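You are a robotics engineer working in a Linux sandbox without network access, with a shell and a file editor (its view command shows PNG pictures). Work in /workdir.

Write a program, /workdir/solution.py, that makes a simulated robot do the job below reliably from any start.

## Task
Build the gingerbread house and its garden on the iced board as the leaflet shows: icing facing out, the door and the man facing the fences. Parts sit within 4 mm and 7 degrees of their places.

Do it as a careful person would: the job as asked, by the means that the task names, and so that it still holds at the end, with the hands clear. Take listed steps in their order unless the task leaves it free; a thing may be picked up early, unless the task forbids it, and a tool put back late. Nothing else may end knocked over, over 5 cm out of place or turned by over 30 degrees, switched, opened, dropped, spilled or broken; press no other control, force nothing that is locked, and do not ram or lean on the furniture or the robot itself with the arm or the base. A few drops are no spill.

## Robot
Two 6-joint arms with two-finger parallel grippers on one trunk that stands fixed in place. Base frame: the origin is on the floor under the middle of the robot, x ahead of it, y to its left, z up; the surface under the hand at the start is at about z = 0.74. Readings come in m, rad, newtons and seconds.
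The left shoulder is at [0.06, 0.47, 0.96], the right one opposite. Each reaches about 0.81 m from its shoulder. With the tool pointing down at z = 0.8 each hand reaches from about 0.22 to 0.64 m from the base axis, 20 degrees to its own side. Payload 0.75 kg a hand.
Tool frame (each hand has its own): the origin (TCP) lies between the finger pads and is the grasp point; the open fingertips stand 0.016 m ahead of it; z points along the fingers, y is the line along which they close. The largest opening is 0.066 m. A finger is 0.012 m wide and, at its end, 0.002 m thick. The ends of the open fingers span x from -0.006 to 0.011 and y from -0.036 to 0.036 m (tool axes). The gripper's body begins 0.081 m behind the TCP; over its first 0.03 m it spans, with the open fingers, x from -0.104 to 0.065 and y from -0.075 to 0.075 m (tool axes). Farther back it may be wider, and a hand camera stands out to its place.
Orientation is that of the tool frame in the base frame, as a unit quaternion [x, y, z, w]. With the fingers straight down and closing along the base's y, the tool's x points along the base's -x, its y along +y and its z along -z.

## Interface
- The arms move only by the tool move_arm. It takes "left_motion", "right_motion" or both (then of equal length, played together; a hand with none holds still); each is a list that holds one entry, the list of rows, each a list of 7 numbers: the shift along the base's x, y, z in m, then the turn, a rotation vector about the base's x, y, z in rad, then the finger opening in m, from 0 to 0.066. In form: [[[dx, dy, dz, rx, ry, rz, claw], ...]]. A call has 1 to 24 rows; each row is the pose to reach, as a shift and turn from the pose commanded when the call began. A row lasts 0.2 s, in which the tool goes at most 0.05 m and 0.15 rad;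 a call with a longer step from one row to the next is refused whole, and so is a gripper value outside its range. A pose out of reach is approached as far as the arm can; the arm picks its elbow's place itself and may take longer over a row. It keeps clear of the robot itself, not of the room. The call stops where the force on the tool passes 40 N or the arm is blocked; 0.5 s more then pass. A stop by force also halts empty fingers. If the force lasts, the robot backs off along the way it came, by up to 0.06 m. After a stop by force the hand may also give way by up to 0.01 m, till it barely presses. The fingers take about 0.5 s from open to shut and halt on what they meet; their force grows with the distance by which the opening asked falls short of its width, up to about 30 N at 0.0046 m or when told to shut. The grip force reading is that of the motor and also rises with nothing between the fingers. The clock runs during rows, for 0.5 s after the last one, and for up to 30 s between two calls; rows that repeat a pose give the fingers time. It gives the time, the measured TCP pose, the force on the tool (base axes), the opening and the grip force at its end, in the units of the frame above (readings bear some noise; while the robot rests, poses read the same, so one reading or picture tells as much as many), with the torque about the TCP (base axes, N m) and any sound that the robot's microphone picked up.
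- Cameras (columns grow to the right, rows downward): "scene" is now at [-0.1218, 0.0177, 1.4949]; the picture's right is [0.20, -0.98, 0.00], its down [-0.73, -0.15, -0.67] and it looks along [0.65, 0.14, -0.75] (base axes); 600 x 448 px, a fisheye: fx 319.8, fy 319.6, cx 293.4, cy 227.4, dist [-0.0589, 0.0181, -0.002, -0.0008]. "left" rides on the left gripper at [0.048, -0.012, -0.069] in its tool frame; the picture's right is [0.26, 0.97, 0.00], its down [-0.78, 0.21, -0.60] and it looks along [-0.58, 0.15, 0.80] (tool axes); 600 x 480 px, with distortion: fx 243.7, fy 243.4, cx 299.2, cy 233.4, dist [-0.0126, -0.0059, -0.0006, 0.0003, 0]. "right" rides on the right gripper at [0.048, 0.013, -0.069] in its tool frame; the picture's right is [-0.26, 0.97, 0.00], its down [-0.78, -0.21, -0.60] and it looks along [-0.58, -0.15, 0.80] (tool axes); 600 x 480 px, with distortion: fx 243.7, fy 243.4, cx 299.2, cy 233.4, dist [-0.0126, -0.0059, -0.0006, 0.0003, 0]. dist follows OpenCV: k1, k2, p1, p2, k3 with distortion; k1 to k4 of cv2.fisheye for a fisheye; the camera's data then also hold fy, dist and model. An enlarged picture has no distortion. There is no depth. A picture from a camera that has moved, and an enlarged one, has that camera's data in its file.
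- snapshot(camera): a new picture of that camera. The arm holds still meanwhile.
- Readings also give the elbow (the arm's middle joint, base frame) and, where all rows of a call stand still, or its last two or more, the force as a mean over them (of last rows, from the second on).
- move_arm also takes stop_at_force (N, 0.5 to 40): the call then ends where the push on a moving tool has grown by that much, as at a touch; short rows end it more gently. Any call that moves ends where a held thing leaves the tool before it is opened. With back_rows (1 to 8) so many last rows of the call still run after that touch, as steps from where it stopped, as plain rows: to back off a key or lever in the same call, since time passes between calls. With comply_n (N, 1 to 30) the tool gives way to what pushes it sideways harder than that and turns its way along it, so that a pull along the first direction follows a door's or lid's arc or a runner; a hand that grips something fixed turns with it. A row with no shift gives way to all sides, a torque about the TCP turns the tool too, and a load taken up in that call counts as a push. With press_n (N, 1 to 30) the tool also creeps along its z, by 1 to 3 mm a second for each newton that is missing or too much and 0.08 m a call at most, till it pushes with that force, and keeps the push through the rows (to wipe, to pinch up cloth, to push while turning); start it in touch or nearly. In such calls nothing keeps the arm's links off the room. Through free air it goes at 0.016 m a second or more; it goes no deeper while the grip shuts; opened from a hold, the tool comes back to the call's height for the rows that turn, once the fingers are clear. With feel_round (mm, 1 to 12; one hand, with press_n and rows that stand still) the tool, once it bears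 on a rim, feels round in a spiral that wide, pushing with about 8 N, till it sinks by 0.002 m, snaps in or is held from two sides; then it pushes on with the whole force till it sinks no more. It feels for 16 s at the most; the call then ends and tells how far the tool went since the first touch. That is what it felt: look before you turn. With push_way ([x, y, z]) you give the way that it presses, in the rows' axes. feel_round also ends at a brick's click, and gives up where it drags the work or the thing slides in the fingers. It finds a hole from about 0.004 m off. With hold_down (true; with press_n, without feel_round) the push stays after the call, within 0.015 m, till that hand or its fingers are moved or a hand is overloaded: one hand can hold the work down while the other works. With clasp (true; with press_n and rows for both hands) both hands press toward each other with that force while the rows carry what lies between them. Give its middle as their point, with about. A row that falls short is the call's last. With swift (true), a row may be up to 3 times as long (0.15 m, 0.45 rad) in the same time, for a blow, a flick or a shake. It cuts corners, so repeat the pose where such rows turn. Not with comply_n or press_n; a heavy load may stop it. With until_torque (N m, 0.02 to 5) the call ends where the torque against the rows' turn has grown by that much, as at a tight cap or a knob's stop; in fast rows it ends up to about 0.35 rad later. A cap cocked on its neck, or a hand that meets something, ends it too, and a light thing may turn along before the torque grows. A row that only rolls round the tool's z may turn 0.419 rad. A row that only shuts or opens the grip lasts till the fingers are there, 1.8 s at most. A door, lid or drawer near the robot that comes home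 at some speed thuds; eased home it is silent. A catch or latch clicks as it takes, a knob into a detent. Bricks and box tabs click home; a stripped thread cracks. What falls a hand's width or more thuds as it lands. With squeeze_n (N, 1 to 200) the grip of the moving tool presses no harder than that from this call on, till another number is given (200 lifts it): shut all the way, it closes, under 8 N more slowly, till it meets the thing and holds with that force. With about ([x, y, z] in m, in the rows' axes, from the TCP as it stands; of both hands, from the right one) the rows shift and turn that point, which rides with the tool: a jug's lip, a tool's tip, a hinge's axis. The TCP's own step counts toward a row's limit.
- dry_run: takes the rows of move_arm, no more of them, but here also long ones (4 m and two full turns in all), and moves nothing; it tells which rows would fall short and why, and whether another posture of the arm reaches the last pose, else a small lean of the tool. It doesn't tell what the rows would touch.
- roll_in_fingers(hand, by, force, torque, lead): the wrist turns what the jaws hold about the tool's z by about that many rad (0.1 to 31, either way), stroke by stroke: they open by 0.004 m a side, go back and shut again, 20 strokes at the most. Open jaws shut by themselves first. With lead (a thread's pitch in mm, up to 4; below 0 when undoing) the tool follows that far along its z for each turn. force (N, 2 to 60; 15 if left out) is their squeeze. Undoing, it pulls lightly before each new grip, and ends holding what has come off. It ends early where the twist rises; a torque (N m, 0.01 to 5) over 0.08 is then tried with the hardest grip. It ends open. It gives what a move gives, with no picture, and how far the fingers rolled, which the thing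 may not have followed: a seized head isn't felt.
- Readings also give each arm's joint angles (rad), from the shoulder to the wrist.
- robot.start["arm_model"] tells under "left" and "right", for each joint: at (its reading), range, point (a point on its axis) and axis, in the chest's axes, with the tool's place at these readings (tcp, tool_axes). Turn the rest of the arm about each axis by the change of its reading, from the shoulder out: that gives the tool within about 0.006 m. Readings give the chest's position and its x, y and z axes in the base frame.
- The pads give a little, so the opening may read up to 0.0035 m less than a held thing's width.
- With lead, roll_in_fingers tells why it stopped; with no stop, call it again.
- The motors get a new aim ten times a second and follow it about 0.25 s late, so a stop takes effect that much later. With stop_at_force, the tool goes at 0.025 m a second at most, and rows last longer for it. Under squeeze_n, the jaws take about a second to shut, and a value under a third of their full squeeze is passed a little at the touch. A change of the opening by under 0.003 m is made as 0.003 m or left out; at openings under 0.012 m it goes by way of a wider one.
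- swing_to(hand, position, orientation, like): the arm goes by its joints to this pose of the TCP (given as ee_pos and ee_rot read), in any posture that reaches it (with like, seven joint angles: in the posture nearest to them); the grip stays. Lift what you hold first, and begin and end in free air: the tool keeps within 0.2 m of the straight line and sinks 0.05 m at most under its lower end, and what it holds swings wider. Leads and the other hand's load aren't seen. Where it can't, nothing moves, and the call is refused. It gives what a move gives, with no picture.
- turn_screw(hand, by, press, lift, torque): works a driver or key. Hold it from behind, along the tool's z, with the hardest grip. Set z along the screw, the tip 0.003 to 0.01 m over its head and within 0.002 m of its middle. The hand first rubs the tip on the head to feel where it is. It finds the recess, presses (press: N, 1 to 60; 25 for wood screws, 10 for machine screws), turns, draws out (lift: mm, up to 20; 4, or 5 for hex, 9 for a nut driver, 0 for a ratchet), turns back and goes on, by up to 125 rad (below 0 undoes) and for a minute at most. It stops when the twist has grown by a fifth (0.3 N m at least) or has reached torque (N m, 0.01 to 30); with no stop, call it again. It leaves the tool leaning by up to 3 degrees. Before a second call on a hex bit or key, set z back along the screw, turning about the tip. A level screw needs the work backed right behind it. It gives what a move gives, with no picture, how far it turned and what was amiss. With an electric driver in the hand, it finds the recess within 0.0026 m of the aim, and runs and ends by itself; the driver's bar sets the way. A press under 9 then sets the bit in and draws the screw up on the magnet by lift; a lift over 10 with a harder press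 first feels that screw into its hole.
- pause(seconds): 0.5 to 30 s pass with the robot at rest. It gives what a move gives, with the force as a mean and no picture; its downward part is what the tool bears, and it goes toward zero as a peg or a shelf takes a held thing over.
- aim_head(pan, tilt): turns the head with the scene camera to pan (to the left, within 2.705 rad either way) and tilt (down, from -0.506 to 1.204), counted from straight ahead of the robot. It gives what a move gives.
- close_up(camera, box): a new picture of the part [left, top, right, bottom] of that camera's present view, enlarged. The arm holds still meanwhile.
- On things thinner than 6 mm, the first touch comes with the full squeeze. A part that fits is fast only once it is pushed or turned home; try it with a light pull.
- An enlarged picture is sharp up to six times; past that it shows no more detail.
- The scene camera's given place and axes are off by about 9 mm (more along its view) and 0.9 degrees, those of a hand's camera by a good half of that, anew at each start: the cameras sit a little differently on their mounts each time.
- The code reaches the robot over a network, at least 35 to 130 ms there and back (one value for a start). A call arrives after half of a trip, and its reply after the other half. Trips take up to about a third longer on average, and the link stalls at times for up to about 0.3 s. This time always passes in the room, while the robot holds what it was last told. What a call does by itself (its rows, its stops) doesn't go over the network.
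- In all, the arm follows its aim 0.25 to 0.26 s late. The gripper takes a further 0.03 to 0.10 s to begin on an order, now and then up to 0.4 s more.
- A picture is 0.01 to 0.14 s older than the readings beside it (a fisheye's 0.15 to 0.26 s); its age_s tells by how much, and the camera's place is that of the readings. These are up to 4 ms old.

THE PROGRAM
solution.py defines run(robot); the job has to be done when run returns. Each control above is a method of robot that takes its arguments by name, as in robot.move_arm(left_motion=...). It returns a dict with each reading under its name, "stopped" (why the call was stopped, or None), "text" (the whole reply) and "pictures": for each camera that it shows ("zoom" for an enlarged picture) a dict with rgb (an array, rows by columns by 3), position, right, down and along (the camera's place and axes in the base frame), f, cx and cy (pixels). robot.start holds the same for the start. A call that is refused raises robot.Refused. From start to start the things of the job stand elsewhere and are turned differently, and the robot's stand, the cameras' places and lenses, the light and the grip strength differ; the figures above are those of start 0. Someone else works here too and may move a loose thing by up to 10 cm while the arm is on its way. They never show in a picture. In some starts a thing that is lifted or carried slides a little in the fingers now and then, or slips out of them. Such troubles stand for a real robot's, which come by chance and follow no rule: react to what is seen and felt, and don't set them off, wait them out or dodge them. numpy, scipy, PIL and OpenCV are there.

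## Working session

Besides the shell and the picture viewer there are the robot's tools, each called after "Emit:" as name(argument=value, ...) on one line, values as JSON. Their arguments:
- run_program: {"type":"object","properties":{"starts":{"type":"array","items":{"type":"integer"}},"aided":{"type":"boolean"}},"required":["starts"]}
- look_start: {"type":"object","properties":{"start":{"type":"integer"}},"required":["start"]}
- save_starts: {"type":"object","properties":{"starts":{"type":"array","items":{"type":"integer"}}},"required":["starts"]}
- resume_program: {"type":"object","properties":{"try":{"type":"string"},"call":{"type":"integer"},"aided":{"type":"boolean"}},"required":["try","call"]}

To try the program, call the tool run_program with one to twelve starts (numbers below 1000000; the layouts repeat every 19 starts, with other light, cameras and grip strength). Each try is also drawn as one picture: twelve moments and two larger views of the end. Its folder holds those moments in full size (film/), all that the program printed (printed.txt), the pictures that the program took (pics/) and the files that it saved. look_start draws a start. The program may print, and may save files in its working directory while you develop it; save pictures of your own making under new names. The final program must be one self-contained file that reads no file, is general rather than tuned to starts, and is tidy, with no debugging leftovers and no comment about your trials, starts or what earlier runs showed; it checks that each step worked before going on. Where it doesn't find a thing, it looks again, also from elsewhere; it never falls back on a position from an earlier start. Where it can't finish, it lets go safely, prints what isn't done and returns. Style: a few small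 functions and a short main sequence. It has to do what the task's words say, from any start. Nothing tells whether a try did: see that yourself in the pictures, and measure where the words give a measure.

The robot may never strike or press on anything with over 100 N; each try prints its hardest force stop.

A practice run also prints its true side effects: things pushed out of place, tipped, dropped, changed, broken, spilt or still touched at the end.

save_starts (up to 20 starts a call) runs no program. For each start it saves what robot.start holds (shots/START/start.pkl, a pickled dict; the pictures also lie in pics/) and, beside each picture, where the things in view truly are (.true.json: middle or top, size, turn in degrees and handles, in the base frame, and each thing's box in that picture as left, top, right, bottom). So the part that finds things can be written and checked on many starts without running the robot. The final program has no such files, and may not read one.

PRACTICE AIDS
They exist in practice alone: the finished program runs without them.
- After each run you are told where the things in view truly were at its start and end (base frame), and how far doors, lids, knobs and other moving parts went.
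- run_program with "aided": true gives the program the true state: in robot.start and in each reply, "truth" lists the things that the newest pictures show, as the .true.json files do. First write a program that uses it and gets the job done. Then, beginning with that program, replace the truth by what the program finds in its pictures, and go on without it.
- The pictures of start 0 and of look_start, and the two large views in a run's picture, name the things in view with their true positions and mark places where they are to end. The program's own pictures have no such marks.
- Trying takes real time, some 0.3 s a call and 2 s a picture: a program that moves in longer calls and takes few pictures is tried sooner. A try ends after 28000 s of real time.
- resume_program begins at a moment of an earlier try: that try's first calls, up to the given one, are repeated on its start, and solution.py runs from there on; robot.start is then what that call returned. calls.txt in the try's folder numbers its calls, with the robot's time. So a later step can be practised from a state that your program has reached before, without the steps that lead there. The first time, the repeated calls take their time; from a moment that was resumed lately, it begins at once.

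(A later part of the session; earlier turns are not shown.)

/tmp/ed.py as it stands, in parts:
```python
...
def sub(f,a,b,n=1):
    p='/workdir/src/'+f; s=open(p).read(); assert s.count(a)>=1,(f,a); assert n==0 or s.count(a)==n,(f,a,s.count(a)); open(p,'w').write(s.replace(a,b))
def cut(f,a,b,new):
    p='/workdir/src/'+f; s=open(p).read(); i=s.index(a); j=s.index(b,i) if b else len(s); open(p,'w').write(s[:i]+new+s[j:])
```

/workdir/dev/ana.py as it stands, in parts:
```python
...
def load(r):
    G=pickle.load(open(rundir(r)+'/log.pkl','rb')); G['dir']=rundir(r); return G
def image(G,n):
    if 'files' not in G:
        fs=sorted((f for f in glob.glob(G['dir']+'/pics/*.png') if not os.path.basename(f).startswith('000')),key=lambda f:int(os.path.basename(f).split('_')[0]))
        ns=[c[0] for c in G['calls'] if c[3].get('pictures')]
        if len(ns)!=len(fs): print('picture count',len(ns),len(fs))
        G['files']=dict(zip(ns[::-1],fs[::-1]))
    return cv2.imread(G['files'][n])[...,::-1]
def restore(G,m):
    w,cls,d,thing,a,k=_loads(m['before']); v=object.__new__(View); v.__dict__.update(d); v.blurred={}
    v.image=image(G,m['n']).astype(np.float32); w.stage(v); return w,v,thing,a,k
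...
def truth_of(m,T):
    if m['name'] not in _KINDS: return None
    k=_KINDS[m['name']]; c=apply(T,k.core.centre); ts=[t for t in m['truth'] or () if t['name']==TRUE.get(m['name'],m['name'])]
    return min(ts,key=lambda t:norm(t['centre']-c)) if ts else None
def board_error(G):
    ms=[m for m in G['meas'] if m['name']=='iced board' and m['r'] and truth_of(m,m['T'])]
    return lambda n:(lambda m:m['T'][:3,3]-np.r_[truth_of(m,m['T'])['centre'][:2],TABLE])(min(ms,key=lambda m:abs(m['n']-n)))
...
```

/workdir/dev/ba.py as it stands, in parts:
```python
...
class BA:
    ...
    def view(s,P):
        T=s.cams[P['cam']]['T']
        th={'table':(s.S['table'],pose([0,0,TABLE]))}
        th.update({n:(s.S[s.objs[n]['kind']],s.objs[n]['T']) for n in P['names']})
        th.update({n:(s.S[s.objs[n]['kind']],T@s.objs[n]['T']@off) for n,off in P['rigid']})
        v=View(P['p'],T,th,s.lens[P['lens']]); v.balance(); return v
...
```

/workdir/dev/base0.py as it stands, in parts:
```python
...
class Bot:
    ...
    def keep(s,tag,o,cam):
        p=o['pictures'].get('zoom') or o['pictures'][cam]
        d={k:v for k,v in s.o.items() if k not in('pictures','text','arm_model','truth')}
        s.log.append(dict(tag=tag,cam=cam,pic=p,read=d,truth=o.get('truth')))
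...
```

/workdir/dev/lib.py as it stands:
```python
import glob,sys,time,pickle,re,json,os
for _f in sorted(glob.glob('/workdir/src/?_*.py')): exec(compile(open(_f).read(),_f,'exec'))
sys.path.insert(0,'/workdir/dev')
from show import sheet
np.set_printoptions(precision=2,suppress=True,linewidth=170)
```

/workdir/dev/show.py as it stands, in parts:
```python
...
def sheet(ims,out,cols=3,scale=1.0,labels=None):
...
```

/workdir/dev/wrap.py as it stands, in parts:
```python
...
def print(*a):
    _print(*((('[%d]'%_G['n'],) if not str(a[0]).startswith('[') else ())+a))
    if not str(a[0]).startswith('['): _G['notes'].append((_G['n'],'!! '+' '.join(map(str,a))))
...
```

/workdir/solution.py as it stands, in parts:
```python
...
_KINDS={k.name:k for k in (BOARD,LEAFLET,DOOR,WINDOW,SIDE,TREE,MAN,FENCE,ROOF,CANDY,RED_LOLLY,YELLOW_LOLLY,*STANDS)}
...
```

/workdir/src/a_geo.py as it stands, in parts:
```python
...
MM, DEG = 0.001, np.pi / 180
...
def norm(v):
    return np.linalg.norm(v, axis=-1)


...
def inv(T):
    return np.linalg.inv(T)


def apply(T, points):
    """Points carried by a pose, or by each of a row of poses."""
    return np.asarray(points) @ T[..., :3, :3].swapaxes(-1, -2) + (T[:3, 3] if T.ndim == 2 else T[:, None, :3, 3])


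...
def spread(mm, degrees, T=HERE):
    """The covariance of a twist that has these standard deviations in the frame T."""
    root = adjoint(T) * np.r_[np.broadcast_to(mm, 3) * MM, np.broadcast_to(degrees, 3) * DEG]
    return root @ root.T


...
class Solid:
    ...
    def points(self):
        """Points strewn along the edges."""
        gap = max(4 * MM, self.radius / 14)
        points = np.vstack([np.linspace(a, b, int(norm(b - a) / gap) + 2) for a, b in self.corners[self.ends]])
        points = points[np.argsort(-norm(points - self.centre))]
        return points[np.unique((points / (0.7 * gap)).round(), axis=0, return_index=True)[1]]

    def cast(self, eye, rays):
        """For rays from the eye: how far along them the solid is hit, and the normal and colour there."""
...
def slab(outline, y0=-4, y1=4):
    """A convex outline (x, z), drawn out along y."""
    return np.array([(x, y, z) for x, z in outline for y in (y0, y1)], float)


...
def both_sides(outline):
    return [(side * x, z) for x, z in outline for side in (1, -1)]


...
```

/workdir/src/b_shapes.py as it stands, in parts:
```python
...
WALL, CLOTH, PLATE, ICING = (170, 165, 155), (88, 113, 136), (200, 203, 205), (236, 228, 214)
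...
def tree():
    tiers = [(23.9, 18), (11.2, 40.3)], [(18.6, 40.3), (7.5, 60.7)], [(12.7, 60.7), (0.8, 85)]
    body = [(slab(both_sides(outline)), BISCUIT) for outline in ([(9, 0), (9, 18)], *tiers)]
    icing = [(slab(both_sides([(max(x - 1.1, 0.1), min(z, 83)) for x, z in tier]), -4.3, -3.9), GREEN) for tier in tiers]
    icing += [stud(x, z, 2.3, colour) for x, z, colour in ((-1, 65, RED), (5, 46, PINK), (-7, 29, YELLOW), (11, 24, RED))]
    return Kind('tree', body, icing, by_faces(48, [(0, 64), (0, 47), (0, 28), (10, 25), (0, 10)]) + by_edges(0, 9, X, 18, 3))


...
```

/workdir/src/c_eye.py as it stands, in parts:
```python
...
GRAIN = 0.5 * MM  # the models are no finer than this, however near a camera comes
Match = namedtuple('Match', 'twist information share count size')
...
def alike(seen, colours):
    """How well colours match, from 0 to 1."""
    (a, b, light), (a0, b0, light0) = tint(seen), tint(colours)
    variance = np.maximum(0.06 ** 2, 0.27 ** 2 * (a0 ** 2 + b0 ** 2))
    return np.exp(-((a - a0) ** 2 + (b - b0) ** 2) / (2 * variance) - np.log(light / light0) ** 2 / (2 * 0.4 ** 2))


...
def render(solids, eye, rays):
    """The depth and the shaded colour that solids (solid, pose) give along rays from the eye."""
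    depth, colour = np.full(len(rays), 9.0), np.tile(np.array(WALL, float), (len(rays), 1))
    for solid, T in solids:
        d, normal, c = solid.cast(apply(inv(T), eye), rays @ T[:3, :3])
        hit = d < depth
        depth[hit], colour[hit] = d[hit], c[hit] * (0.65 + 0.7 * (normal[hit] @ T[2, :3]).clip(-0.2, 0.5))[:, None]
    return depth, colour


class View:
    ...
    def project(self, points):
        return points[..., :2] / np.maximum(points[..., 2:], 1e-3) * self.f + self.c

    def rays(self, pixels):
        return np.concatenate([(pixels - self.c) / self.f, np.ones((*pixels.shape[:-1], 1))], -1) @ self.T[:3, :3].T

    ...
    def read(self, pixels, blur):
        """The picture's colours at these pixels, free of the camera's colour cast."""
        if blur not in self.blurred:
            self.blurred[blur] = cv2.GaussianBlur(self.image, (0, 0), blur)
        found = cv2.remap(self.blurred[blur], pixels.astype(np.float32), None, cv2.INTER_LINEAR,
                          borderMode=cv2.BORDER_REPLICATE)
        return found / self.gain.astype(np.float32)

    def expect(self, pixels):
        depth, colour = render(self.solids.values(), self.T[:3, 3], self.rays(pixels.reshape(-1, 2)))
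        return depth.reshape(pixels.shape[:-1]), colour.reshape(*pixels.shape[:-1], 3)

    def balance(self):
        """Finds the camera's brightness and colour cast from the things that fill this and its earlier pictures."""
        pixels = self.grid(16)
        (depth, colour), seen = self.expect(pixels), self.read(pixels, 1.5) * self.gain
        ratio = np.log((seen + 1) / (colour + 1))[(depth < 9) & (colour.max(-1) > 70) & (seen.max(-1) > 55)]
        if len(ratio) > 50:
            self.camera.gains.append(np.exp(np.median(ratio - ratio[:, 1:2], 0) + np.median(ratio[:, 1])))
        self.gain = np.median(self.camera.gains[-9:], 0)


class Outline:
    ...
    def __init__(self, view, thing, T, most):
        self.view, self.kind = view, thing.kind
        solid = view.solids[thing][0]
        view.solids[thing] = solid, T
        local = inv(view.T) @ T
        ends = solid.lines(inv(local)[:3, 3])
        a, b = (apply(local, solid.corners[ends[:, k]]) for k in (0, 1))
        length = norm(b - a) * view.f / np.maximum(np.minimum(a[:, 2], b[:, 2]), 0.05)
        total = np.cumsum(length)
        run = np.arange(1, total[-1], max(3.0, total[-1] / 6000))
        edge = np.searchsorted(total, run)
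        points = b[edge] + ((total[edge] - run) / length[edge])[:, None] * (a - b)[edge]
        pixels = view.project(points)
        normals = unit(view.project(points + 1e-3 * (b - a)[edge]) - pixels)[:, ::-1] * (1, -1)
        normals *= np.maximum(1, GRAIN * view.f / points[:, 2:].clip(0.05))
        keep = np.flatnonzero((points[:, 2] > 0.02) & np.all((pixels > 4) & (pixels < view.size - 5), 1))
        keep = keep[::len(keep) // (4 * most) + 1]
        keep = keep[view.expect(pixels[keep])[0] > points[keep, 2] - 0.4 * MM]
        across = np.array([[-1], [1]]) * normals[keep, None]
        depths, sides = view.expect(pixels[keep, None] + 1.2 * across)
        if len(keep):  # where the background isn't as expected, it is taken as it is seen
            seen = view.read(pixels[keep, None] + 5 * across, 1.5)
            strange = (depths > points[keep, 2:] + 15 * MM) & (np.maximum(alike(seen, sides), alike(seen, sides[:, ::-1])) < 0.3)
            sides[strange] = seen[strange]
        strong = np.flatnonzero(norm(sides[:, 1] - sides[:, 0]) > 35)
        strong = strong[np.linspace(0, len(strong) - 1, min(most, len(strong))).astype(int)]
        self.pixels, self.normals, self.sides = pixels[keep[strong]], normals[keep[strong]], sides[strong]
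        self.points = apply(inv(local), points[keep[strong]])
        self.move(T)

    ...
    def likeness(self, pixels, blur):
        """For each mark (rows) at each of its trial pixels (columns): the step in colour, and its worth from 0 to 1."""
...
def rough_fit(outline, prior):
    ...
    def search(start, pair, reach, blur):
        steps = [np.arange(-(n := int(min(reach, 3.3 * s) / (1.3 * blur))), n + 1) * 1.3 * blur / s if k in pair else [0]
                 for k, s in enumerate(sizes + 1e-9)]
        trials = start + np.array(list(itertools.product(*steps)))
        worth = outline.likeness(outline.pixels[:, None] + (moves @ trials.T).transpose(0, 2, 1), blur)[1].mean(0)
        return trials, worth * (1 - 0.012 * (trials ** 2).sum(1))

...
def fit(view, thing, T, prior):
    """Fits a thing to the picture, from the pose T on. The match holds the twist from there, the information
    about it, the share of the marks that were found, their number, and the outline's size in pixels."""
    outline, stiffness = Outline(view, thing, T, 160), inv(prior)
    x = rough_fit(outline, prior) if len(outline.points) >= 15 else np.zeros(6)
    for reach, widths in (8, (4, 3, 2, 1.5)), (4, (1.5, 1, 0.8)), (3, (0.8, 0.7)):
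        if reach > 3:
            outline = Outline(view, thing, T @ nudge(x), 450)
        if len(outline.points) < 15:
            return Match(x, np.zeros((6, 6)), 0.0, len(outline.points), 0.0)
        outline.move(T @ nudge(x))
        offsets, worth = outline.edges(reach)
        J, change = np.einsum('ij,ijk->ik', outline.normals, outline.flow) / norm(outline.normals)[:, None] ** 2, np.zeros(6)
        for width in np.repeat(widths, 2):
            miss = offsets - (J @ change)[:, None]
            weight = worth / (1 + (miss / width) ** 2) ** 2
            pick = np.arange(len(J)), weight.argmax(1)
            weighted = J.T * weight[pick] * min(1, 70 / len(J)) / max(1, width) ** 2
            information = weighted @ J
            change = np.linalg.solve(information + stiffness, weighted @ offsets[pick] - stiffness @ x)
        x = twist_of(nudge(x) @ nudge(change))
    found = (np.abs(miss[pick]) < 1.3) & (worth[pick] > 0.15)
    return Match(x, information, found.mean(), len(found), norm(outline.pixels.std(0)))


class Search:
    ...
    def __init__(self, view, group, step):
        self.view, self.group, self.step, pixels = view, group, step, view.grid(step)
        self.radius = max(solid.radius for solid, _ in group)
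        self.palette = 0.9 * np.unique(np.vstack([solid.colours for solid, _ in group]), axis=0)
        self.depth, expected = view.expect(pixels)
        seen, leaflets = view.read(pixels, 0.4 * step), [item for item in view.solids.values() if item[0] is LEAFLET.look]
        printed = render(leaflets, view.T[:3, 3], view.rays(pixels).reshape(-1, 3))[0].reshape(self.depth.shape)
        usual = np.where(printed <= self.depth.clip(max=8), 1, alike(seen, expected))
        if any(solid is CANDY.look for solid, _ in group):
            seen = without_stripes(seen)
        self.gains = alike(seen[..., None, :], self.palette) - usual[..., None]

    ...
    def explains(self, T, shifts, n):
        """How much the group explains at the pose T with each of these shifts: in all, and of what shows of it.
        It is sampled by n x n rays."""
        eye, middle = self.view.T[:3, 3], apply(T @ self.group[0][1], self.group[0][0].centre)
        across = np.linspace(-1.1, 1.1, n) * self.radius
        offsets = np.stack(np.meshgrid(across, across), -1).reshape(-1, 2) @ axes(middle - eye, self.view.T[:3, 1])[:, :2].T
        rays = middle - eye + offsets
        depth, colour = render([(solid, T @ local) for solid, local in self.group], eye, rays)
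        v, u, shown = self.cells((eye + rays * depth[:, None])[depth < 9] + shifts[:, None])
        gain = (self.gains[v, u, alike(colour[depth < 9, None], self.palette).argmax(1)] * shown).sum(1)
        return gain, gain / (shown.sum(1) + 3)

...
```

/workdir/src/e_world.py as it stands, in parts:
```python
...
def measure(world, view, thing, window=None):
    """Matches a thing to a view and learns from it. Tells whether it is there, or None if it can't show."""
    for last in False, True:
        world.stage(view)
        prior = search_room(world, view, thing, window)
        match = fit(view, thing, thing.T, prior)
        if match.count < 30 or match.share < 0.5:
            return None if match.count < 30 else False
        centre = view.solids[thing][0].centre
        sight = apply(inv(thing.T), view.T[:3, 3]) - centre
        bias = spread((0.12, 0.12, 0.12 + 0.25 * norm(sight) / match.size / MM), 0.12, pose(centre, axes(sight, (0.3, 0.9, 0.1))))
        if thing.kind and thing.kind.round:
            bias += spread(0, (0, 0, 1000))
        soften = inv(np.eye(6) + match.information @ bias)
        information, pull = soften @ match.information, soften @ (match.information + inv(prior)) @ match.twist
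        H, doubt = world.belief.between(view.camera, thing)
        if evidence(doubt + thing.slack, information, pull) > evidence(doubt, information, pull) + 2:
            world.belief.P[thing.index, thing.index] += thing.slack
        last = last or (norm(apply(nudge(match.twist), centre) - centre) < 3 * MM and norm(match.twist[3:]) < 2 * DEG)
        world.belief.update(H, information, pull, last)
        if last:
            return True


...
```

View /workdir/pics/m.png

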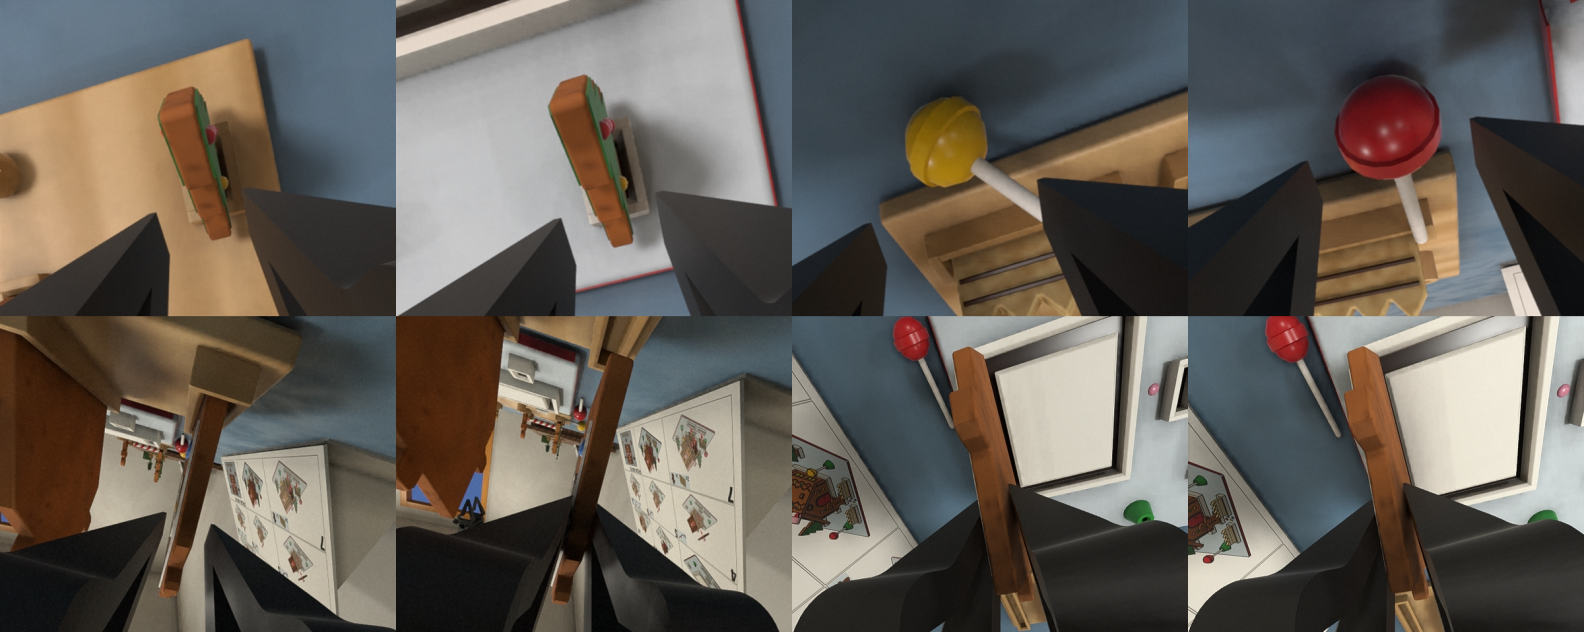

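```bash
cd /workdir && timeout 100 python - <<'E'
__name__='x'
exec(open('/workdir/dev/ana.py').read())
H=load('10:12'); ims=[]
G3=load('10:13')
for G in H,G3:
  for i,m in enumerate(G['meas']):
    if 'gable' in m['name'] and m['cam']!='scene' and m['r']:
        w,v,t,a,k=restore(G,m)
        for s in (1,-1):
            p=apply(inv(m['camT'])@m['T'],np.array([s*39,0,92])*MM); px=v.project(p)
            if p[2]>0.02 and (px>40).all() and (px<v.size-40).all() and v.expect(px[None])[0][0]>p[2]-0.012:
                r=int(0.014*v.f/p[2]); 
                im=cv2.getRectSubPix(v.image.astype(np.uint8),(2*r,2*r),tuple(map(float,px)))
                ims.append((-r,i,cv2.resize(im,(250,250),interpolation=cv2.INTER_CUBIC)))
ims.sort(key=lambda x:x[0]); print([(x[0],x[1]) for x in ims])
ims=ims[:30:2]
sheet([x[2] for x in ims],'/workdir/pics/m.png',5,1,[str(x[1]) for x in ims])
E
```

```text
[(-134, 107), (-118, 60), (-118, 62), (-109, 56), (-96, 58), (-96, 60), (-95, 54), (-94, 99), (-90, 54), (-90, 74), (-89, 76), (-88, 159), (-82, 52), (-79, 64), (-77, 44), (-77, 83), (-77, 52), (-76, 46), (-76, 151), (-75, 68), (-71, 79), (-70, 62), (-68, 50), (-67, 139), (-64, 66), (-62, 78), (-57, 48), (-57, 28), (-55, 34), (-54, 75), (-54, 26), (-53, 32), (-53, 46), (-51, 44), (-48, 24), (-44, 30), (-43, 44), (-43, 46), (-42, 32), (-41, 28), (-40, 48), (-38, 34), (-37, 26), (-33, 98)]
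```

View /workdir/pics/m.png

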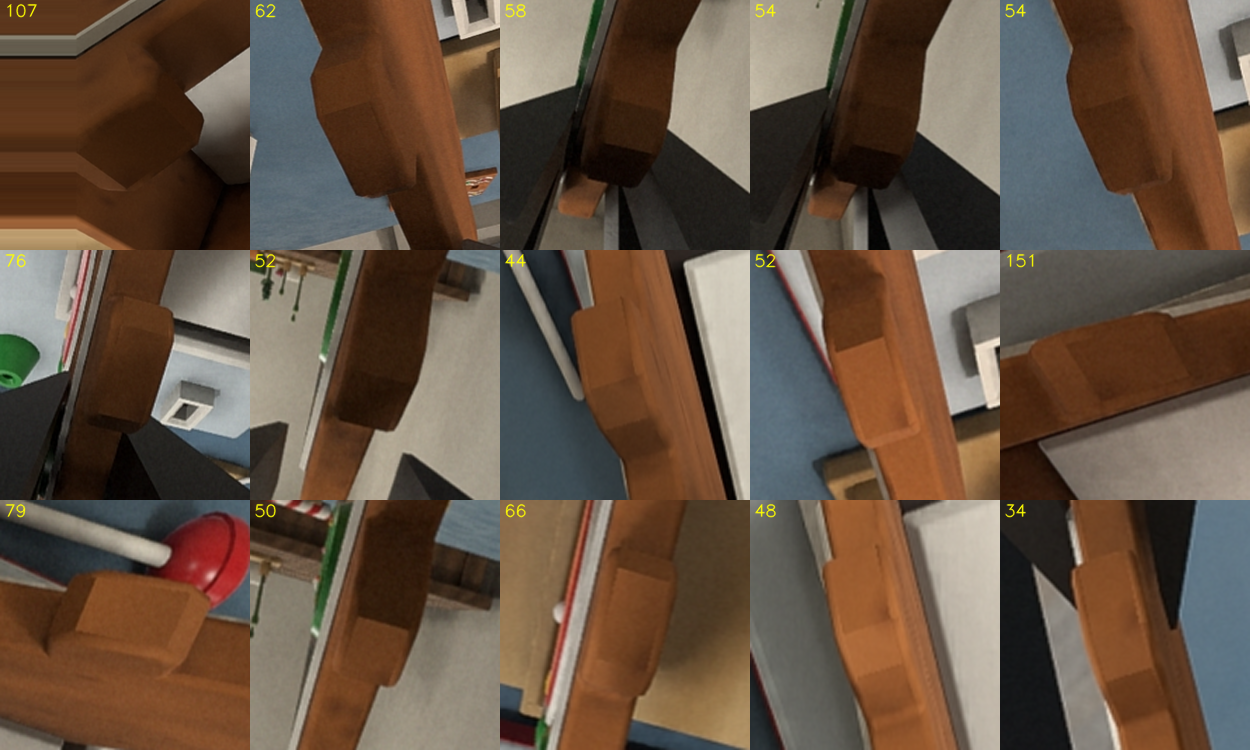

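```bash
cd /workdir && cp -r src old/src_1 && cat /tmp/ed.py && cat > dev/reg.py <<'E'
# regression: re-measure logged pictures; prints share and error against truth (old -> new)
import sys
__name__='x'
exec(open('/workdir/dev/ana.py').read())
def err(m,T,be):
    t=truth_of(m,T)
    if t is None: return np.nan,np.nan
    k=_KINDS[m['name']]; e=norm(apply(T,k.core.centre)-t['centre']-be(m['n']))/MM
    a=abs(np.degrees(np.arccos(T[2,2]))-t['tilt'])
    if not k.round: a=np.hypot(a,(np.degrees(np.arctan2(T[1,0],T[0,0]))-t['yaw']+90)%180-90) if t['tilt']<20 else a
    return e,a
f0=fit; fits=[]
def fit(*a,**k):
    r=f0(*a,**k); fits.append(r); return r
rows={}
for R in sys.argv[2:]:
    G=load(R); be=board_error(G)
    for i,m in enumerate(G['meas']):
        if not m['before'] or not re.search(sys.argv[1],m['name']): continue
        w,v,t,a,k=restore(G,m); fits.clear(); t0=time.process_time(); r=measure(w,v,t,*a,**k)
        rows.setdefault((m['name'][:9],m['cam'][0]=='s',m['held']),[]).append((m['r'] is True,r is True,m['fits'][-1][0],fits[-1].share,*err(m,m['T'],be),*err(m,t.T,be),time.process_time()-t0,r is None))
for k,v in sorted(rows.items()):
    v=np.array(v,float); q=lambda c:'%.1f/%.1f'%(np.nanmedian(v[:,c]),np.nanmax(v[:,c])) if np.isfinite(v[:,c]).any() else '-'
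    print('%-9s %s%s n%3d ok %3d>%3d none %d share %.2f>%.2f min %.2f>%.2f mm %s>%s deg %s>%s cpu %.2f'%(k[0],'s' if k[1] else 'h','*' if k[2] else ' ',len(v),v[:,0].sum(),v[:,1].sum(),v[:,9].sum(),np.median(v[:,2]),np.median(v[:,3]),v[:,2].min(),v[:,3].min(),q(4),q(6),q(5),q(7),v[:,8].mean()))
E
timeout 100 python - <<'E'
exec(open('/tmp/ed.py').read())
f='src/c_eye.py'
sub(f,'''    """The depth and the shaded colour that solids (solid, pose) give along rays from the eye."""
    depth, colour = np.full(len(rays), 9.0), np.tile(np.array(WALL, float), (len(rays), 1))
    for solid, T in solids:
        d, normal, c = solid.cast(apply(inv(T), eye), rays @ T[:3, :3])
        hit = d < depth
        depth[hit], colour[hit] = d[hit], c[hit] * (0.65 + 0.7 * (normal[hit] @ T[2, :3]).clip(-0.2, 0.5))[:, None]
    return depth, colour
''','''    """The depth, the shaded colour and the plain colour that solids (solid, pose) give along rays from the eye."""
    depth, shade, paint = np.full(len(rays), 9.0), np.ones(len(rays)), np.tile(np.array(WALL, float), (len(rays), 1))
    for solid, T in solids:
        d, normal, colour = solid.cast(apply(inv(T), eye), rays @ T[:3, :3])
        hit = d < depth
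        depth[hit], shade[hit], paint[hit] = d[hit], 0.65 + 0.7 * (normal[hit] @ T[2, :3]).clip(-0.2, 0.5), colour[hit]
    return depth, shade[:, None] * paint, paint
''')
sub(f,'''        depth, colour = render(self.solids.values(), self.T[:3, 3], self.rays(pixels.reshape(-1, 2)))
        return depth.reshape(pixels.shape[:-1]), colour.reshape(*pixels.shape[:-1], 3)
''','''        layers = render(self.solids.values(), self.T[:3, 3], self.rays(pixels.reshape(-1, 2)))
        return [layer.reshape(pixels.shape[:-1] + layer.shape[1:]) for layer in layers]
''')
sub(f,"(depth, colour), seen = self.expect(pixels)","(depth, colour, _), seen = self.expect(pixels)")
sub(f,"self.depth, expected = view.expect(pixels)","self.depth, expected, _ = view.expect(pixels)")
sub(f,"depth, colour = render([(solid, T @ local)","depth, colour, _ = render([(solid, T @ local)")
cut(f,"        depths, sides = view.expect(pixels[keep, None] + 1.2 * across)","        self.points = apply(inv(local)",'''        depths, sides, paints = view.expect(pixels[keep, None] + 0.8 * across)
        crowded = norm(view.expect(pixels[keep, None] + 2.2 * across)[2] - paints).max(1) > 35
        if len(keep):  # where the background isn't as expected, it is taken as it is seen
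            seen = view.read(pixels[keep, None] + 5 * across, 1.5)
            strange = (depths > points[keep, 2:] + 15 * MM) & (np.maximum(alike(seen, sides), alike(seen, sides[:, ::-1])) < 0.3)
            sides[strange] = paints[strange] = seen[strange]
        strong = np.flatnonzero((norm(sides[:, 1] - sides[:, 0]) > 35) & ~crowded)
        strong = strong[np.linspace(0, len(strong) - 1, min(most, len(strong))).astype(int)]
        self.pixels, self.normals, self.sides = pixels[keep[strong]], normals[keep[strong]], sides[strong]
        self.trust = np.where(norm(paints[strong, 1] - paints[strong, 0]) > 35, 1, 0.3)  # shade alone is a poor guide
        self.span = norm(self.normals) * points[keep[strong], 2] / view.f
''')
sub(f,"worth = outline.likeness(outline.pixels[:, None] + (moves @ trials.T).transpose(0, 2, 1), blur)[1].mean(0)","worth = outline.trust @ outline.likeness(outline.pixels[:, None] + (moves @ trials.T).transpose(0, 2, 1), blur)[1]")
sub(f,'''            weighted = J.T * weight[pick] * min(1, 70 / len(J)) / max(1, width) ** 2
''','''            weighted = J.T * weight[pick] * say / max(1, width) ** 2
''')
sub(f,'''        for width in np.repeat(widths, 2):
''','''        say = outline.trust / np.maximum(1, outline.trust.sum() * (1 / 70 + (0.3 * GRAIN / outline.span) ** 2))
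        for width in np.repeat(widths, 2):
''')
sub(f,"Match(x, information, found.mean(), len(found), norm(outline.pixels.std(0)))","Match(x, information, np.average(found, weights=outline.trust), len(found), norm(outline.pixels.std(0)))")
f='src/b_shapes.py'
sub(f,"slab(both_sides([(max(x - 1.1, 0.1), min(z, 83)) for x, z in tier]), -4.3, -3.9)","slab(both_sides([(max(x - 1.1, 0.1), min(z, 83)) for x, z in tier]), -4.4, 4.4)")
f='src/e_world.py'
sub(f,"bias = spread((0.12, 0.12, 0.12 + 0.25 * norm(sight) / match.size / MM), 0.12,","bias = spread((0.05, 0.05, 0.15 * norm(sight) / match.size / MM), 0.1,")
E
(timeout 550 python dev/reg.py . 10:4 10:15 > /tmp/r1.txt 2>&1 &  timeout 550 python dev/reg.py . 10:12 > /tmp/r2.txt 2>&1; wait); cat /tmp/r1.txt; echo; cat /tmp/r2.txt
```

```text
import re
def sub(f,a,b,n=1):
    p='/workdir/src/'+f; s=open(p).read(); assert s.count(a)>=1,(f,a); assert n==0 or s.count(a)==n,(f,a,s.count(a)); open(p,'w').write(s.replace(a,b))
def cut(f,a,b,new):
    p='/workdir/src/'+f; s=open(p).read(); i=s.index(a); j=s.index(b,i) if b else len(s); open(p,'w').write(s[:i]+new+s[j:])
candy res s  n  7 ok   2>  2 none 0 share 0.14>0.14 min 0.11>0.11 mm 841.3/906.8>841.3/906.8 deg 29.0/50.0>29.0/50.0 cpu 0.08
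fence     h  n  8 ok   6>  6 none 0 share 0.59>0.59 min 0.47>0.47 mm 5.3/6.0>5.3/6.0 deg 1.7/7.7>1.7/7.7 cpu 0.18
fence     h* n  9 ok   6>  6 none 0 share 0.56>0.56 min 0.41>0.41 mm 6.4/8.1>6.4/8.1 deg 5.5/13.8>5.5/13.8 cpu 0.20
fence     s  n  2 ok   2>  2 none 0 share 0.83>0.83 min 0.83>0.83 mm 3.7/3.7>3.7/3.7 deg 1.9/2.1>1.9/2.1 cpu 0.14
fence     s* n  7 ok   2>  2 none 0 share 0.45>0.45 min 0.39>0.39 mm 4.6/6.9>4.6/6.9 deg 1.4/13.9>1.4/13.9 cpu 0.15
fingers   h  n  8 ok   8>  8 none 0 share 0.74>0.74 min 0.68>0.68 mm ->- deg ->- cpu 0.15
iced boar h  n 32 ok  32> 32 none 0 share 0.85>0.85 min 0.51>0.51 mm 0.7/0.7>0.7/0.7 deg 0.6/0.9>0.6/0.9 cpu 0.16
iced boar s  n 12 ok  12> 12 none 0 share 0.84>0.84 min 0.77>0.77 mm 0.7/0.7>0.7/0.7 deg 0.6/0.7>0.6/0.7 cpu 0.12
leaflet   s  n  2 ok   2>  2 none 0 share 0.99>0.99 min 0.98>0.98 mm ->- deg ->- cpu 0.10
man       h  n  3 ok   3>  3 none 0 share 0.66>0.66 min 0.64>0.64 mm 3.9/5.5>3.9/5.5 deg 1.0/1.4>1.0/1.4 cpu 0.13
man       h* n  3 ok   3>  3 none 0 share 0.57>0.57 min 0.54>0.54 mm 1.7/4.9>1.7/4.9 deg 1.6/1.7>1.6/1.7 cpu 0.15
man       s* n  2 ok   2>  2 none 0 share 0.78>0.78 min 0.70>0.70 mm 3.0/5.1>3.0/5.1 deg 0.6/1.1>0.6/1.1 cpu 0.11
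red lolli h  n  3 ok   3>  3 none 0 share 0.89>0.89 min 0.84>0.84 mm 1.3/1.4>1.3/1.4 deg 0.1/0.4>0.1/0.4 cpu 0.15
red lolli h* n  3 ok   3>  3 none 0 share 0.57>0.57 min 0.53>0.53 mm 1.7/1.7>1.7/1.7 deg 0.2/0.7>0.2/0.7 cpu 0.14
red lolli s  n  2 ok   2>  2 none 0 share 0.85>0.85 min 0.77>0.77 mm 10.3/13.3>10.3/13.3 deg 0.7/0.7>0.7/0.7 cpu 0.13
red lolli s* n  2 ok   1>  1 none 1 share 0.38>0.38 min 0.00>0.00 mm 1.6/1.6>1.6/1.6 deg 0.1/0.3>0.1/0.3 cpu 0.07
roof      s  n  4 ok   4>  4 none 0 share 0.93>0.93 min 0.89>0.89 mm 4.2/10.8>4.2/10.8 deg 0.7/0.8>0.7/0.8 cpu 0.11
tree      h  n  3 ok   0>  0 none 0 share 0.43>0.43 min 0.41>0.41 mm 1.1/1.4>1.1/1.4 deg 0.6/0.6>0.6/0.6 cpu 0.13
tree      h* n  3 ok   0>  0 none 0 share 0.31>0.31 min 0.26>0.26 mm 0.6/0.8>0.6/0.8 deg 0.6/0.7>0.6/0.7 cpu 0.15
tree      s  n  6 ok   6>  6 none 0 share 0.64>0.64 min 0.60>0.60 mm 0.7/1.0>0.7/1.0 deg 0.6/0.6>0.6/0.6 cpu 0.11
tree      s* n  3 ok   3>  3 none 0 share 0.63>0.63 min 0.62>0.62 mm 0.6/1.2>0.6/1.2 deg 0.6/0.7>0.6/0.7 cpu 0.12
trimmings h  n 12 ok   7>  7 none 0 share 0.55>0.55 min 0.45>0.45 mm 5.1/6.6>5.1/6.6 deg 0.7/0.8>0.7/0.8 cpu 0.14
trimmings s  n  9 ok   9>  9 none 0 share 0.69>0.69 min 0.67>0.67 mm 3.2/5.4>3.2/5.4 deg 0.5/0.7>0.5/0.7 cpu 0.11
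wall stan s  n  2 ok   2>  2 none 0 share 0.77>0.77 min 0.77>0.77 mm ->- deg ->- cpu 0.14
yellow lo h  n 24 ok  16> 16 none 0 share 0.70>0.70 min 0.32>0.32 mm 23.4/25.5>23.4/25.5 deg 44.3/48.9>44.3/48.9 cpu 0.20
yellow lo s  n 13 ok  10> 10 none 3 share 0.82>0.82 min 0.00>0.00 mm 22.3/25.5>22.3/25.5 deg 45.0/49.1>45.0/49.1 cpu 0.09

candy res s  n  3 ok   1>  1 none 0 share 0.15>0.15 min 0.14>0.14 mm 926.2/958.0>926.2/958.0 deg 43.0/73.0>43.0/73.0 cpu 0.09
door gabl h  n 15 ok   6>  6 none 5 share 0.56>0.56 min 0.00>0.00 mm 1.5/2.1>1.5/2.1 deg 0.3/0.9>0.3/0.9 cpu 0.10
door gabl h* n  3 ok   3>  3 none 0 share 0.54>0.54 min 0.50>0.50 mm 2.2/2.2>2.2/2.2 deg 0.3/0.8>0.3/0.8 cpu 0.20
door gabl s  n  8 ok   8>  8 none 0 share 0.81>0.81 min 0.76>0.76 mm 1.2/1.6>1.2/1.6 deg 0.2/0.3>0.2/0.3 cpu 0.15
door gabl s* n  2 ok   2>  2 none 0 share 0.85>0.85 min 0.83>0.83 mm 2.4/2.5>2.4/2.5 deg 0.7/0.8>0.7/0.8 cpu 0.16
fingers   h  n  7 ok   6>  6 none 0 share 0.72>0.72 min 0.45>0.45 mm ->- deg ->- cpu 0.14
fingers   s  n  1 ok   1>  1 none 0 share 0.77>0.77 min 0.77>0.77 mm ->- deg ->- cpu 0.06
iced boar h  n 33 ok  33> 33 none 0 share 0.83>0.83 min 0.64>0.64 mm 0.7/0.7>0.7/0.7 deg 0.1/0.6>0.1/0.6 cpu 0.13
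iced boar s  n 12 ok  12> 12 none 0 share 0.85>0.85 min 0.78>0.78 mm 0.7/0.7>0.7/0.7 deg 0.1/0.7>0.1/0.7 cpu 0.12
leaflet   s  n  1 ok   1>  1 none 0 share 0.98>0.98 min 0.98>0.98 mm ->- deg ->- cpu 0.11
red lolli s  n  1 ok   1>  1 none 0 share 0.88>0.88 min 0.88>0.88 mm 7.3/7.3>7.3/7.3 deg 0.5/0.5>0.5/0.5 cpu 0.10
roof      h  n  5 ok   5>  5 none 0 share 0.74>0.74 min 0.70>0.70 mm 3.3/5.4>3.3/5.4 deg 0.9/1.6>0.9/1.6 cpu 0.17
roof      h* n 10 ok   3>  3 none 0 share 0.41>0.41 min 0.39>0.39 mm 1.4/6.4>1.4/6.4 deg 3.4/4.2>3.4/4.2 cpu 0.11
roof      s  n  2 ok   2>  2 none 0 share 0.94>0.94 min 0.91>0.91 mm 4.3/4.3>4.3/4.3 deg 0.6/0.8>0.6/0.8 cpu 0.14
roof      s* n  9 ok   7>  7 none 0 share 0.59>0.59 min 0.30>0.30 mm 1.1/6.1>1.1/6.1 deg 3.3/4.3>3.3/4.3 cpu 0.17
side wall h  n  6 ok   6>  6 none 0 share 0.79>0.79 min 0.58>0.58 mm 2.0/3.4>2.0/3.4 deg 0.6/1.2>0.6/1.2 cpu 0.13
side wall h* n  8 ok   7>  7 none 0 share 0.68>0.68 min 0.39>0.39 mm 1.7/2.1>1.7/2.1 deg 0.8/1.3>0.8/1.3 cpu 0.16
side wall s* n  4 ok   4>  4 none 0 share 0.80>0.80 min 0.71>0.71 mm 1.5/3.2>1.5/3.2 deg 1.0/1.2>1.0/1.2 cpu 0.13
trimmings s  n  1 ok   1>  1 none 0 share 0.84>0.84 min 0.84>0.84 mm ->- deg ->- cpu 0.17
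wall stan h  n  8 ok   6>  6 none 0 share 0.59>0.59 min 0.46>0.46 mm 1.7/3.2>1.7/3.2 deg 0.4/0.4>0.4/0.4 cpu 0.13
wall stan s  n  1 ok   1>  1 none 0 share 0.76>0.76 min 0.76>0.76 mm ->- deg ->- cpu 0.12
window ga h  n 15 ok   9>  9 none 6 share 0.64>0.64 min 0.00>0.00 mm 1.4/2.0>1.4/2.0 deg 0.8/1.3>0.8/1.3 cpu 0.09
window ga h* n  7 ok   5>  5 none 0 share 0.59>0.59 min 0.47>0.47 mm 1.8/4.3>1.8/4.3 deg 0.7/1.1>0.7/1.1 cpu 0.16
window ga s  n  8 ok   8>  8 none 0 share 0.86>0.86 min 0.80>0.80 mm 1.4/1.7>1.4/1.7 deg 0.4/1.3>0.4/1.3 cpu 0.10
window ga s* n  5 ok   5>  5 none 0 share 0.84>0.84 min 0.84>0.84 mm 2.2/3.3>2.2/3.3 deg 0.7/1.6>0.7/1.6 cpu 0.17
yellow lo s  n  2 ok   1>  1 none 0 share 0.57>0.57 min 0.33>0.33 mm 202.4/399.2>202.4/399.2 deg 5.3/10.0>5.3/10.0 cpu 0.10Traceback (most recent call last):
  File "<stdin>", line 3, in <module>
  File "<string>", line 3, in sub
FileNotFoundError: [Errno 2] No such file or directory: '/workdir/src/src/c_eye.py'
```

```bash
cd /workdir && timeout 100 python - <<'E'
exec(open('/tmp/ed.py').read())
f='c_eye.py'
sub(f,'''    """The depth and the shaded colour that solids (solid, pose) give along rays from the eye."""
    depth, colour = np.full(len(rays), 9.0), np.tile(np.array(WALL, float), (len(rays), 1))
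    for solid, T in solids:
        d, normal, c = solid.cast(apply(inv(T), eye), rays @ T[:3, :3])
        hit = d < depth
        depth[hit], colour[hit] = d[hit], c[hit] * (0.65 + 0.7 * (normal[hit] @ T[2, :3]).clip(-0.2, 0.5))[:, None]
    return depth, colour
''','''    """The depth, the shaded colour and the plain colour that solids (solid, pose) give along rays from the eye."""
    depth, shade, paint = np.full(len(rays), 9.0), np.ones(len(rays)), np.tile(np.array(WALL, float), (len(rays), 1))
    for solid, T in solids:
        d, normal, colour = solid.cast(apply(inv(T), eye), rays @ T[:3, :3])
        hit = d < depth
        depth[hit], shade[hit], paint[hit] = d[hit], 0.65 + 0.7 * (normal[hit] @ T[2, :3]).clip(-0.2, 0.5), colour[hit]
    return depth, shade[:, None] * paint, paint
''')
sub(f,'''        depth, colour = render(self.solids.values(), self.T[:3, 3], self.rays(pixels.reshape(-1, 2)))
        return depth.reshape(pixels.shape[:-1]), colour.reshape(*pixels.shape[:-1], 3)
''','''        layers = render(self.solids.values(), self.T[:3, 3], self.rays(pixels.reshape(-1, 2)))
        return [layer.reshape(pixels.shape[:-1] + layer.shape[1:]) for layer in layers]
''')
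sub(f,"(depth, colour), seen = self.expect(pixels)","(depth, colour, _), seen = self.expect(pixels)")
sub(f,"self.depth, expected = view.expect(pixels)","self.depth, expected, _ = view.expect(pixels)")
sub(f,"depth, colour = render([(solid, T @ local)","depth, colour, _ = render([(solid, T @ local)")
cut(f,"        depths, sides = view.expect(pixels[keep, None] + 1.2 * across)","        self.points = apply(inv(local)",'''        depths, sides, paints = view.expect(pixels[keep, None] + 0.8 * across)
        crowded = norm(view.expect(pixels[keep, None] + 2.2 * across)[2] - paints).max(1) > 35
        if len(keep):  # where the background isn't as expected, it is taken as it is seen
            seen = view.read(pixels[keep, None] + 5 * across, 1.5)
            strange = (depths > points[keep, 2:] + 15 * MM) & (np.maximum(alike(seen, sides), alike(seen, sides[:, ::-1])) < 0.3)
            sides[strange] = paints[strange] = seen[strange]
        strong = np.flatnonzero((norm(sides[:, 1] - sides[:, 0]) > 35) & ~crowded)
        strong = strong[np.linspace(0, len(strong) - 1, min(most, len(strong))).astype(int)]
        self.pixels, self.normals, self.sides = pixels[keep[strong]], normals[keep[strong]], sides[strong]
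        self.trust = np.where(norm(paints[strong, 1] - paints[strong, 0]) > 35, 1, 0.3)  # shade alone is a poor guide
        self.span = norm(self.normals) * points[keep[strong], 2] / view.f
''')
sub(f,"worth = outline.likeness(outline.pixels[:, None] + (moves @ trials.T).transpose(0, 2, 1), blur)[1].mean(0)","worth = outline.trust @ outline.likeness(outline.pixels[:, None] + (moves @ trials.T).transpose(0, 2, 1), blur)[1]")
sub(f,'''            weighted = J.T * weight[pick] * min(1, 70 / len(J)) / max(1, width) ** 2
''','''            weighted = J.T * weight[pick] * say / max(1, width) ** 2
''')
sub(f,'''        for width in np.repeat(widths, 2):
''','''        say = outline.trust / np.maximum(1, outline.trust.sum() * (1 / 70 + (0.3 * GRAIN / outline.span) ** 2))
        for width in np.repeat(widths, 2):
''')
sub(f,"Match(x, information, found.mean(), len(found), norm(outline.pixels.std(0)))","Match(x, information, np.average(found, weights=outline.trust), len(found), norm(outline.pixels.std(0)))")
f='b_shapes.py'
sub(f,"slab(both_sides([(max(x - 1.1, 0.1), min(z, 83)) for x, z in tier]), -4.3, -3.9)","slab(both_sides([(max(x - 1.1, 0.1), min(z, 83)) for x, z in tier]), -4.4, 4.4)")
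f='e_world.py'
sub(f,"bias = spread((0.12, 0.12, 0.12 + 0.25 * norm(sight) / match.size / MM), 0.12,","bias = spread((0.05, 0.05, 0.15 * norm(sight) / match.size / MM), 0.1,")
E
(timeout 550 python dev/reg.py 'fence|man|loll|tree|trim|board|fing' 10:4 10:15 > /tmp/r1.txt 2>&1 &  timeout 550 python dev/reg.py 'gable|wall|roof' 10:12 > /tmp/r2.txt 2>&1; wait); cat /tmp/r1.txt; echo; cat /tmp/r2.txt
```

```text
fence     h  n  8 ok   6>  7 none 0 share 0.59>0.72 min 0.47>0.47 mm 5.3/6.0>4.5/6.0 deg 1.7/7.7>1.8/7.7 cpu 0.16
fence     h* n  9 ok   6>  3 none 0 share 0.56>0.35 min 0.41>0.26 mm 6.4/8.1>6.5/7.6 deg 5.5/13.8>4.8/13.8 cpu 0.17
fence     s  n  2 ok   2>  2 none 0 share 0.83>0.92 min 0.83>0.91 mm 3.7/3.7>4.0/4.1 deg 1.9/2.1>0.9/1.0 cpu 0.13
fence     s* n  7 ok   2>  5 none 0 share 0.45>0.53 min 0.39>0.23 mm 4.6/6.9>4.2/6.9 deg 1.4/13.9>4.4/13.9 cpu 0.14
fingers   h  n  8 ok   8>  8 none 0 share 0.74>0.78 min 0.68>0.57 mm ->- deg ->- cpu 0.17
iced boar h  n 32 ok  32> 31 none 0 share 0.85>0.84 min 0.51>0.38 mm 0.7/0.7>0.7/0.7 deg 0.6/0.9>0.6/0.9 cpu 0.16
iced boar s  n 12 ok  12> 12 none 0 share 0.84>0.82 min 0.77>0.76 mm 0.7/0.7>0.7/5.5 deg 0.6/0.7>0.6/0.7 cpu 0.13
man       h  n  3 ok   3>  3 none 0 share 0.66>0.82 min 0.64>0.56 mm 3.9/5.5>4.6/5.5 deg 1.0/1.4>0.8/1.1 cpu 0.20
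man       h* n  3 ok   3>  3 none 0 share 0.57>0.67 min 0.54>0.64 mm 1.7/4.9>1.7/4.9 deg 1.6/1.7>1.4/1.7 cpu 0.15
man       s* n  2 ok   2>  2 none 0 share 0.78>0.81 min 0.70>0.73 mm 3.0/5.1>2.8/5.0 deg 0.6/1.1>1.2/1.5 cpu 0.13
red lolli h  n  3 ok   3>  3 none 0 share 0.89>0.92 min 0.84>0.88 mm 1.3/1.4>1.2/1.3 deg 0.1/0.4>0.1/0.6 cpu 0.16
red lolli h* n  3 ok   3>  3 none 0 share 0.57>0.62 min 0.53>0.62 mm 1.7/1.7>1.6/1.7 deg 0.2/0.7>0.3/0.6 cpu 0.14
red lolli s  n  2 ok   2>  2 none 0 share 0.85>0.90 min 0.77>0.84 mm 10.3/13.3>10.3/13.3 deg 0.7/0.7>0.6/0.6 cpu 0.11
red lolli s* n  2 ok   1>  1 none 1 share 0.38>0.42 min 0.00>0.00 mm 1.6/1.6>1.6/1.6 deg 0.1/0.3>0.1/0.3 cpu 0.08
tree      h  n  3 ok   0>  3 none 0 share 0.43>0.61 min 0.41>0.59 mm 1.1/1.4>1.1/1.2 deg 0.6/0.6>0.6/0.8 cpu 0.15
tree      h* n  3 ok   0>  3 none 0 share 0.31>0.59 min 0.26>0.56 mm 0.6/0.8>0.6/0.9 deg 0.6/0.7>0.6/0.7 cpu 0.13
tree      s  n  6 ok   6>  6 none 0 share 0.64>0.74 min 0.60>0.71 mm 0.7/1.0>0.8/1.0 deg 0.6/0.6>0.6/0.6 cpu 0.12
tree      s* n  3 ok   3>  3 none 0 share 0.63>0.72 min 0.62>0.69 mm 0.6/1.2>0.7/1.2 deg 0.6/0.7>0.7/0.8 cpu 0.12
trimmings h  n 12 ok   7> 12 none 0 share 0.55>0.75 min 0.45>0.58 mm 5.1/6.6>5.1/6.2 deg 0.7/0.8>0.7/0.8 cpu 0.15
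trimmings s  n  9 ok   9>  9 none 0 share 0.69>0.80 min 0.67>0.69 mm 3.2/5.4>3.0/4.9 deg 0.5/0.7>0.4/0.7 cpu 0.15
yellow lo h  n 24 ok  16> 16 none 0 share 0.70>0.60 min 0.32>0.34 mm 23.4/25.5>22.9/26.1 deg 44.3/48.9>44.4/48.8 cpu 0.15
yellow lo s  n 13 ok  10>  3 none 3 share 0.82>0.45 min 0.00>0.00 mm 22.3/25.5>24.3/26.0 deg 45.0/49.1>45.0/48.3 cpu 0.06

door gabl h  n 15 ok   6>  6 none 5 share 0.56>0.39 min 0.00>0.00 mm 1.5/2.1>1.6/1.9 deg 0.3/0.9>0.2/0.9 cpu 0.09
door gabl h* n  3 ok   3>  3 none 0 share 0.54>0.60 min 0.50>0.60 mm 2.2/2.2>2.2/2.5 deg 0.3/0.8>0.5/0.8 cpu 0.18
door gabl s  n  8 ok   8>  8 none 0 share 0.81>0.91 min 0.76>0.90 mm 1.2/1.6>1.3/1.7 deg 0.2/0.3>0.2/0.5 cpu 0.15
door gabl s* n  2 ok   2>  2 none 0 share 0.85>0.93 min 0.83>0.92 mm 2.4/2.5>2.6/2.8 deg 0.7/0.8>0.7/0.9 cpu 0.18
roof      h  n  5 ok   5>  5 none 0 share 0.74>0.72 min 0.70>0.61 mm 3.3/5.4>2.7/3.8 deg 0.9/1.6>0.7/1.5 cpu 0.16
roof      h* n 10 ok   3>  1 none 0 share 0.41>0.33 min 0.39>0.23 mm 1.4/6.4>1.4/6.3 deg 3.4/4.2>3.3/4.2 cpu 0.10
roof      s  n  2 ok   2>  2 none 0 share 0.94>0.94 min 0.91>0.91 mm 4.3/4.3>4.3/4.5 deg 0.6/0.8>0.6/0.8 cpu 0.13
roof      s* n  9 ok   7>  4 none 0 share 0.59>0.49 min 0.30>0.22 mm 1.1/6.1>1.5/5.6 deg 3.3/4.3>3.2/6.2 cpu 0.15
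side wall h  n  6 ok   6>  6 none 0 share 0.79>0.83 min 0.58>0.65 mm 2.0/3.4>2.1/3.4 deg 0.6/1.2>0.4/1.1 cpu 0.14
side wall h* n  8 ok   7>  7 none 0 share 0.68>0.64 min 0.39>0.38 mm 1.7/2.1>1.8/2.1 deg 0.8/1.3>0.9/1.3 cpu 0.15
side wall s* n  4 ok   4>  4 none 0 share 0.80>0.85 min 0.71>0.81 mm 1.5/3.2>1.8/3.2 deg 1.0/1.2>0.6/1.9 cpu 0.14
wall stan h  n  8 ok   6>  6 none 0 share 0.59>0.64 min 0.46>0.47 mm 1.7/3.2>1.7/3.1 deg 0.4/0.4>0.4/0.4 cpu 0.14
wall stan s  n  1 ok   1>  1 none 0 share 0.76>0.81 min 0.76>0.81 mm ->- deg ->- cpu 0.10
window ga h  n 15 ok   9>  9 none 6 share 0.64>0.67 min 0.00>0.00 mm 1.4/2.0>1.4/1.9 deg 0.8/1.3>0.5/1.3 cpu 0.09
window ga h* n  7 ok   5>  7 none 0 share 0.59>0.73 min 0.47>0.64 mm 1.8/4.3>1.9/4.3 deg 0.7/1.1>0.6/1.0 cpu 0.13
window ga s  n  8 ok   8>  8 none 0 share 0.86>0.94 min 0.80>0.89 mm 1.4/1.7>1.3/1.7 deg 0.4/1.3>0.5/1.3 cpu 0.11
window ga s* n  5 ok   5>  5 none 0 share 0.84>0.90 min 0.84>0.84 mm 2.2/3.3>2.4/3.4 deg 0.7/1.6>0.4/1.2 cpu 0.19
```

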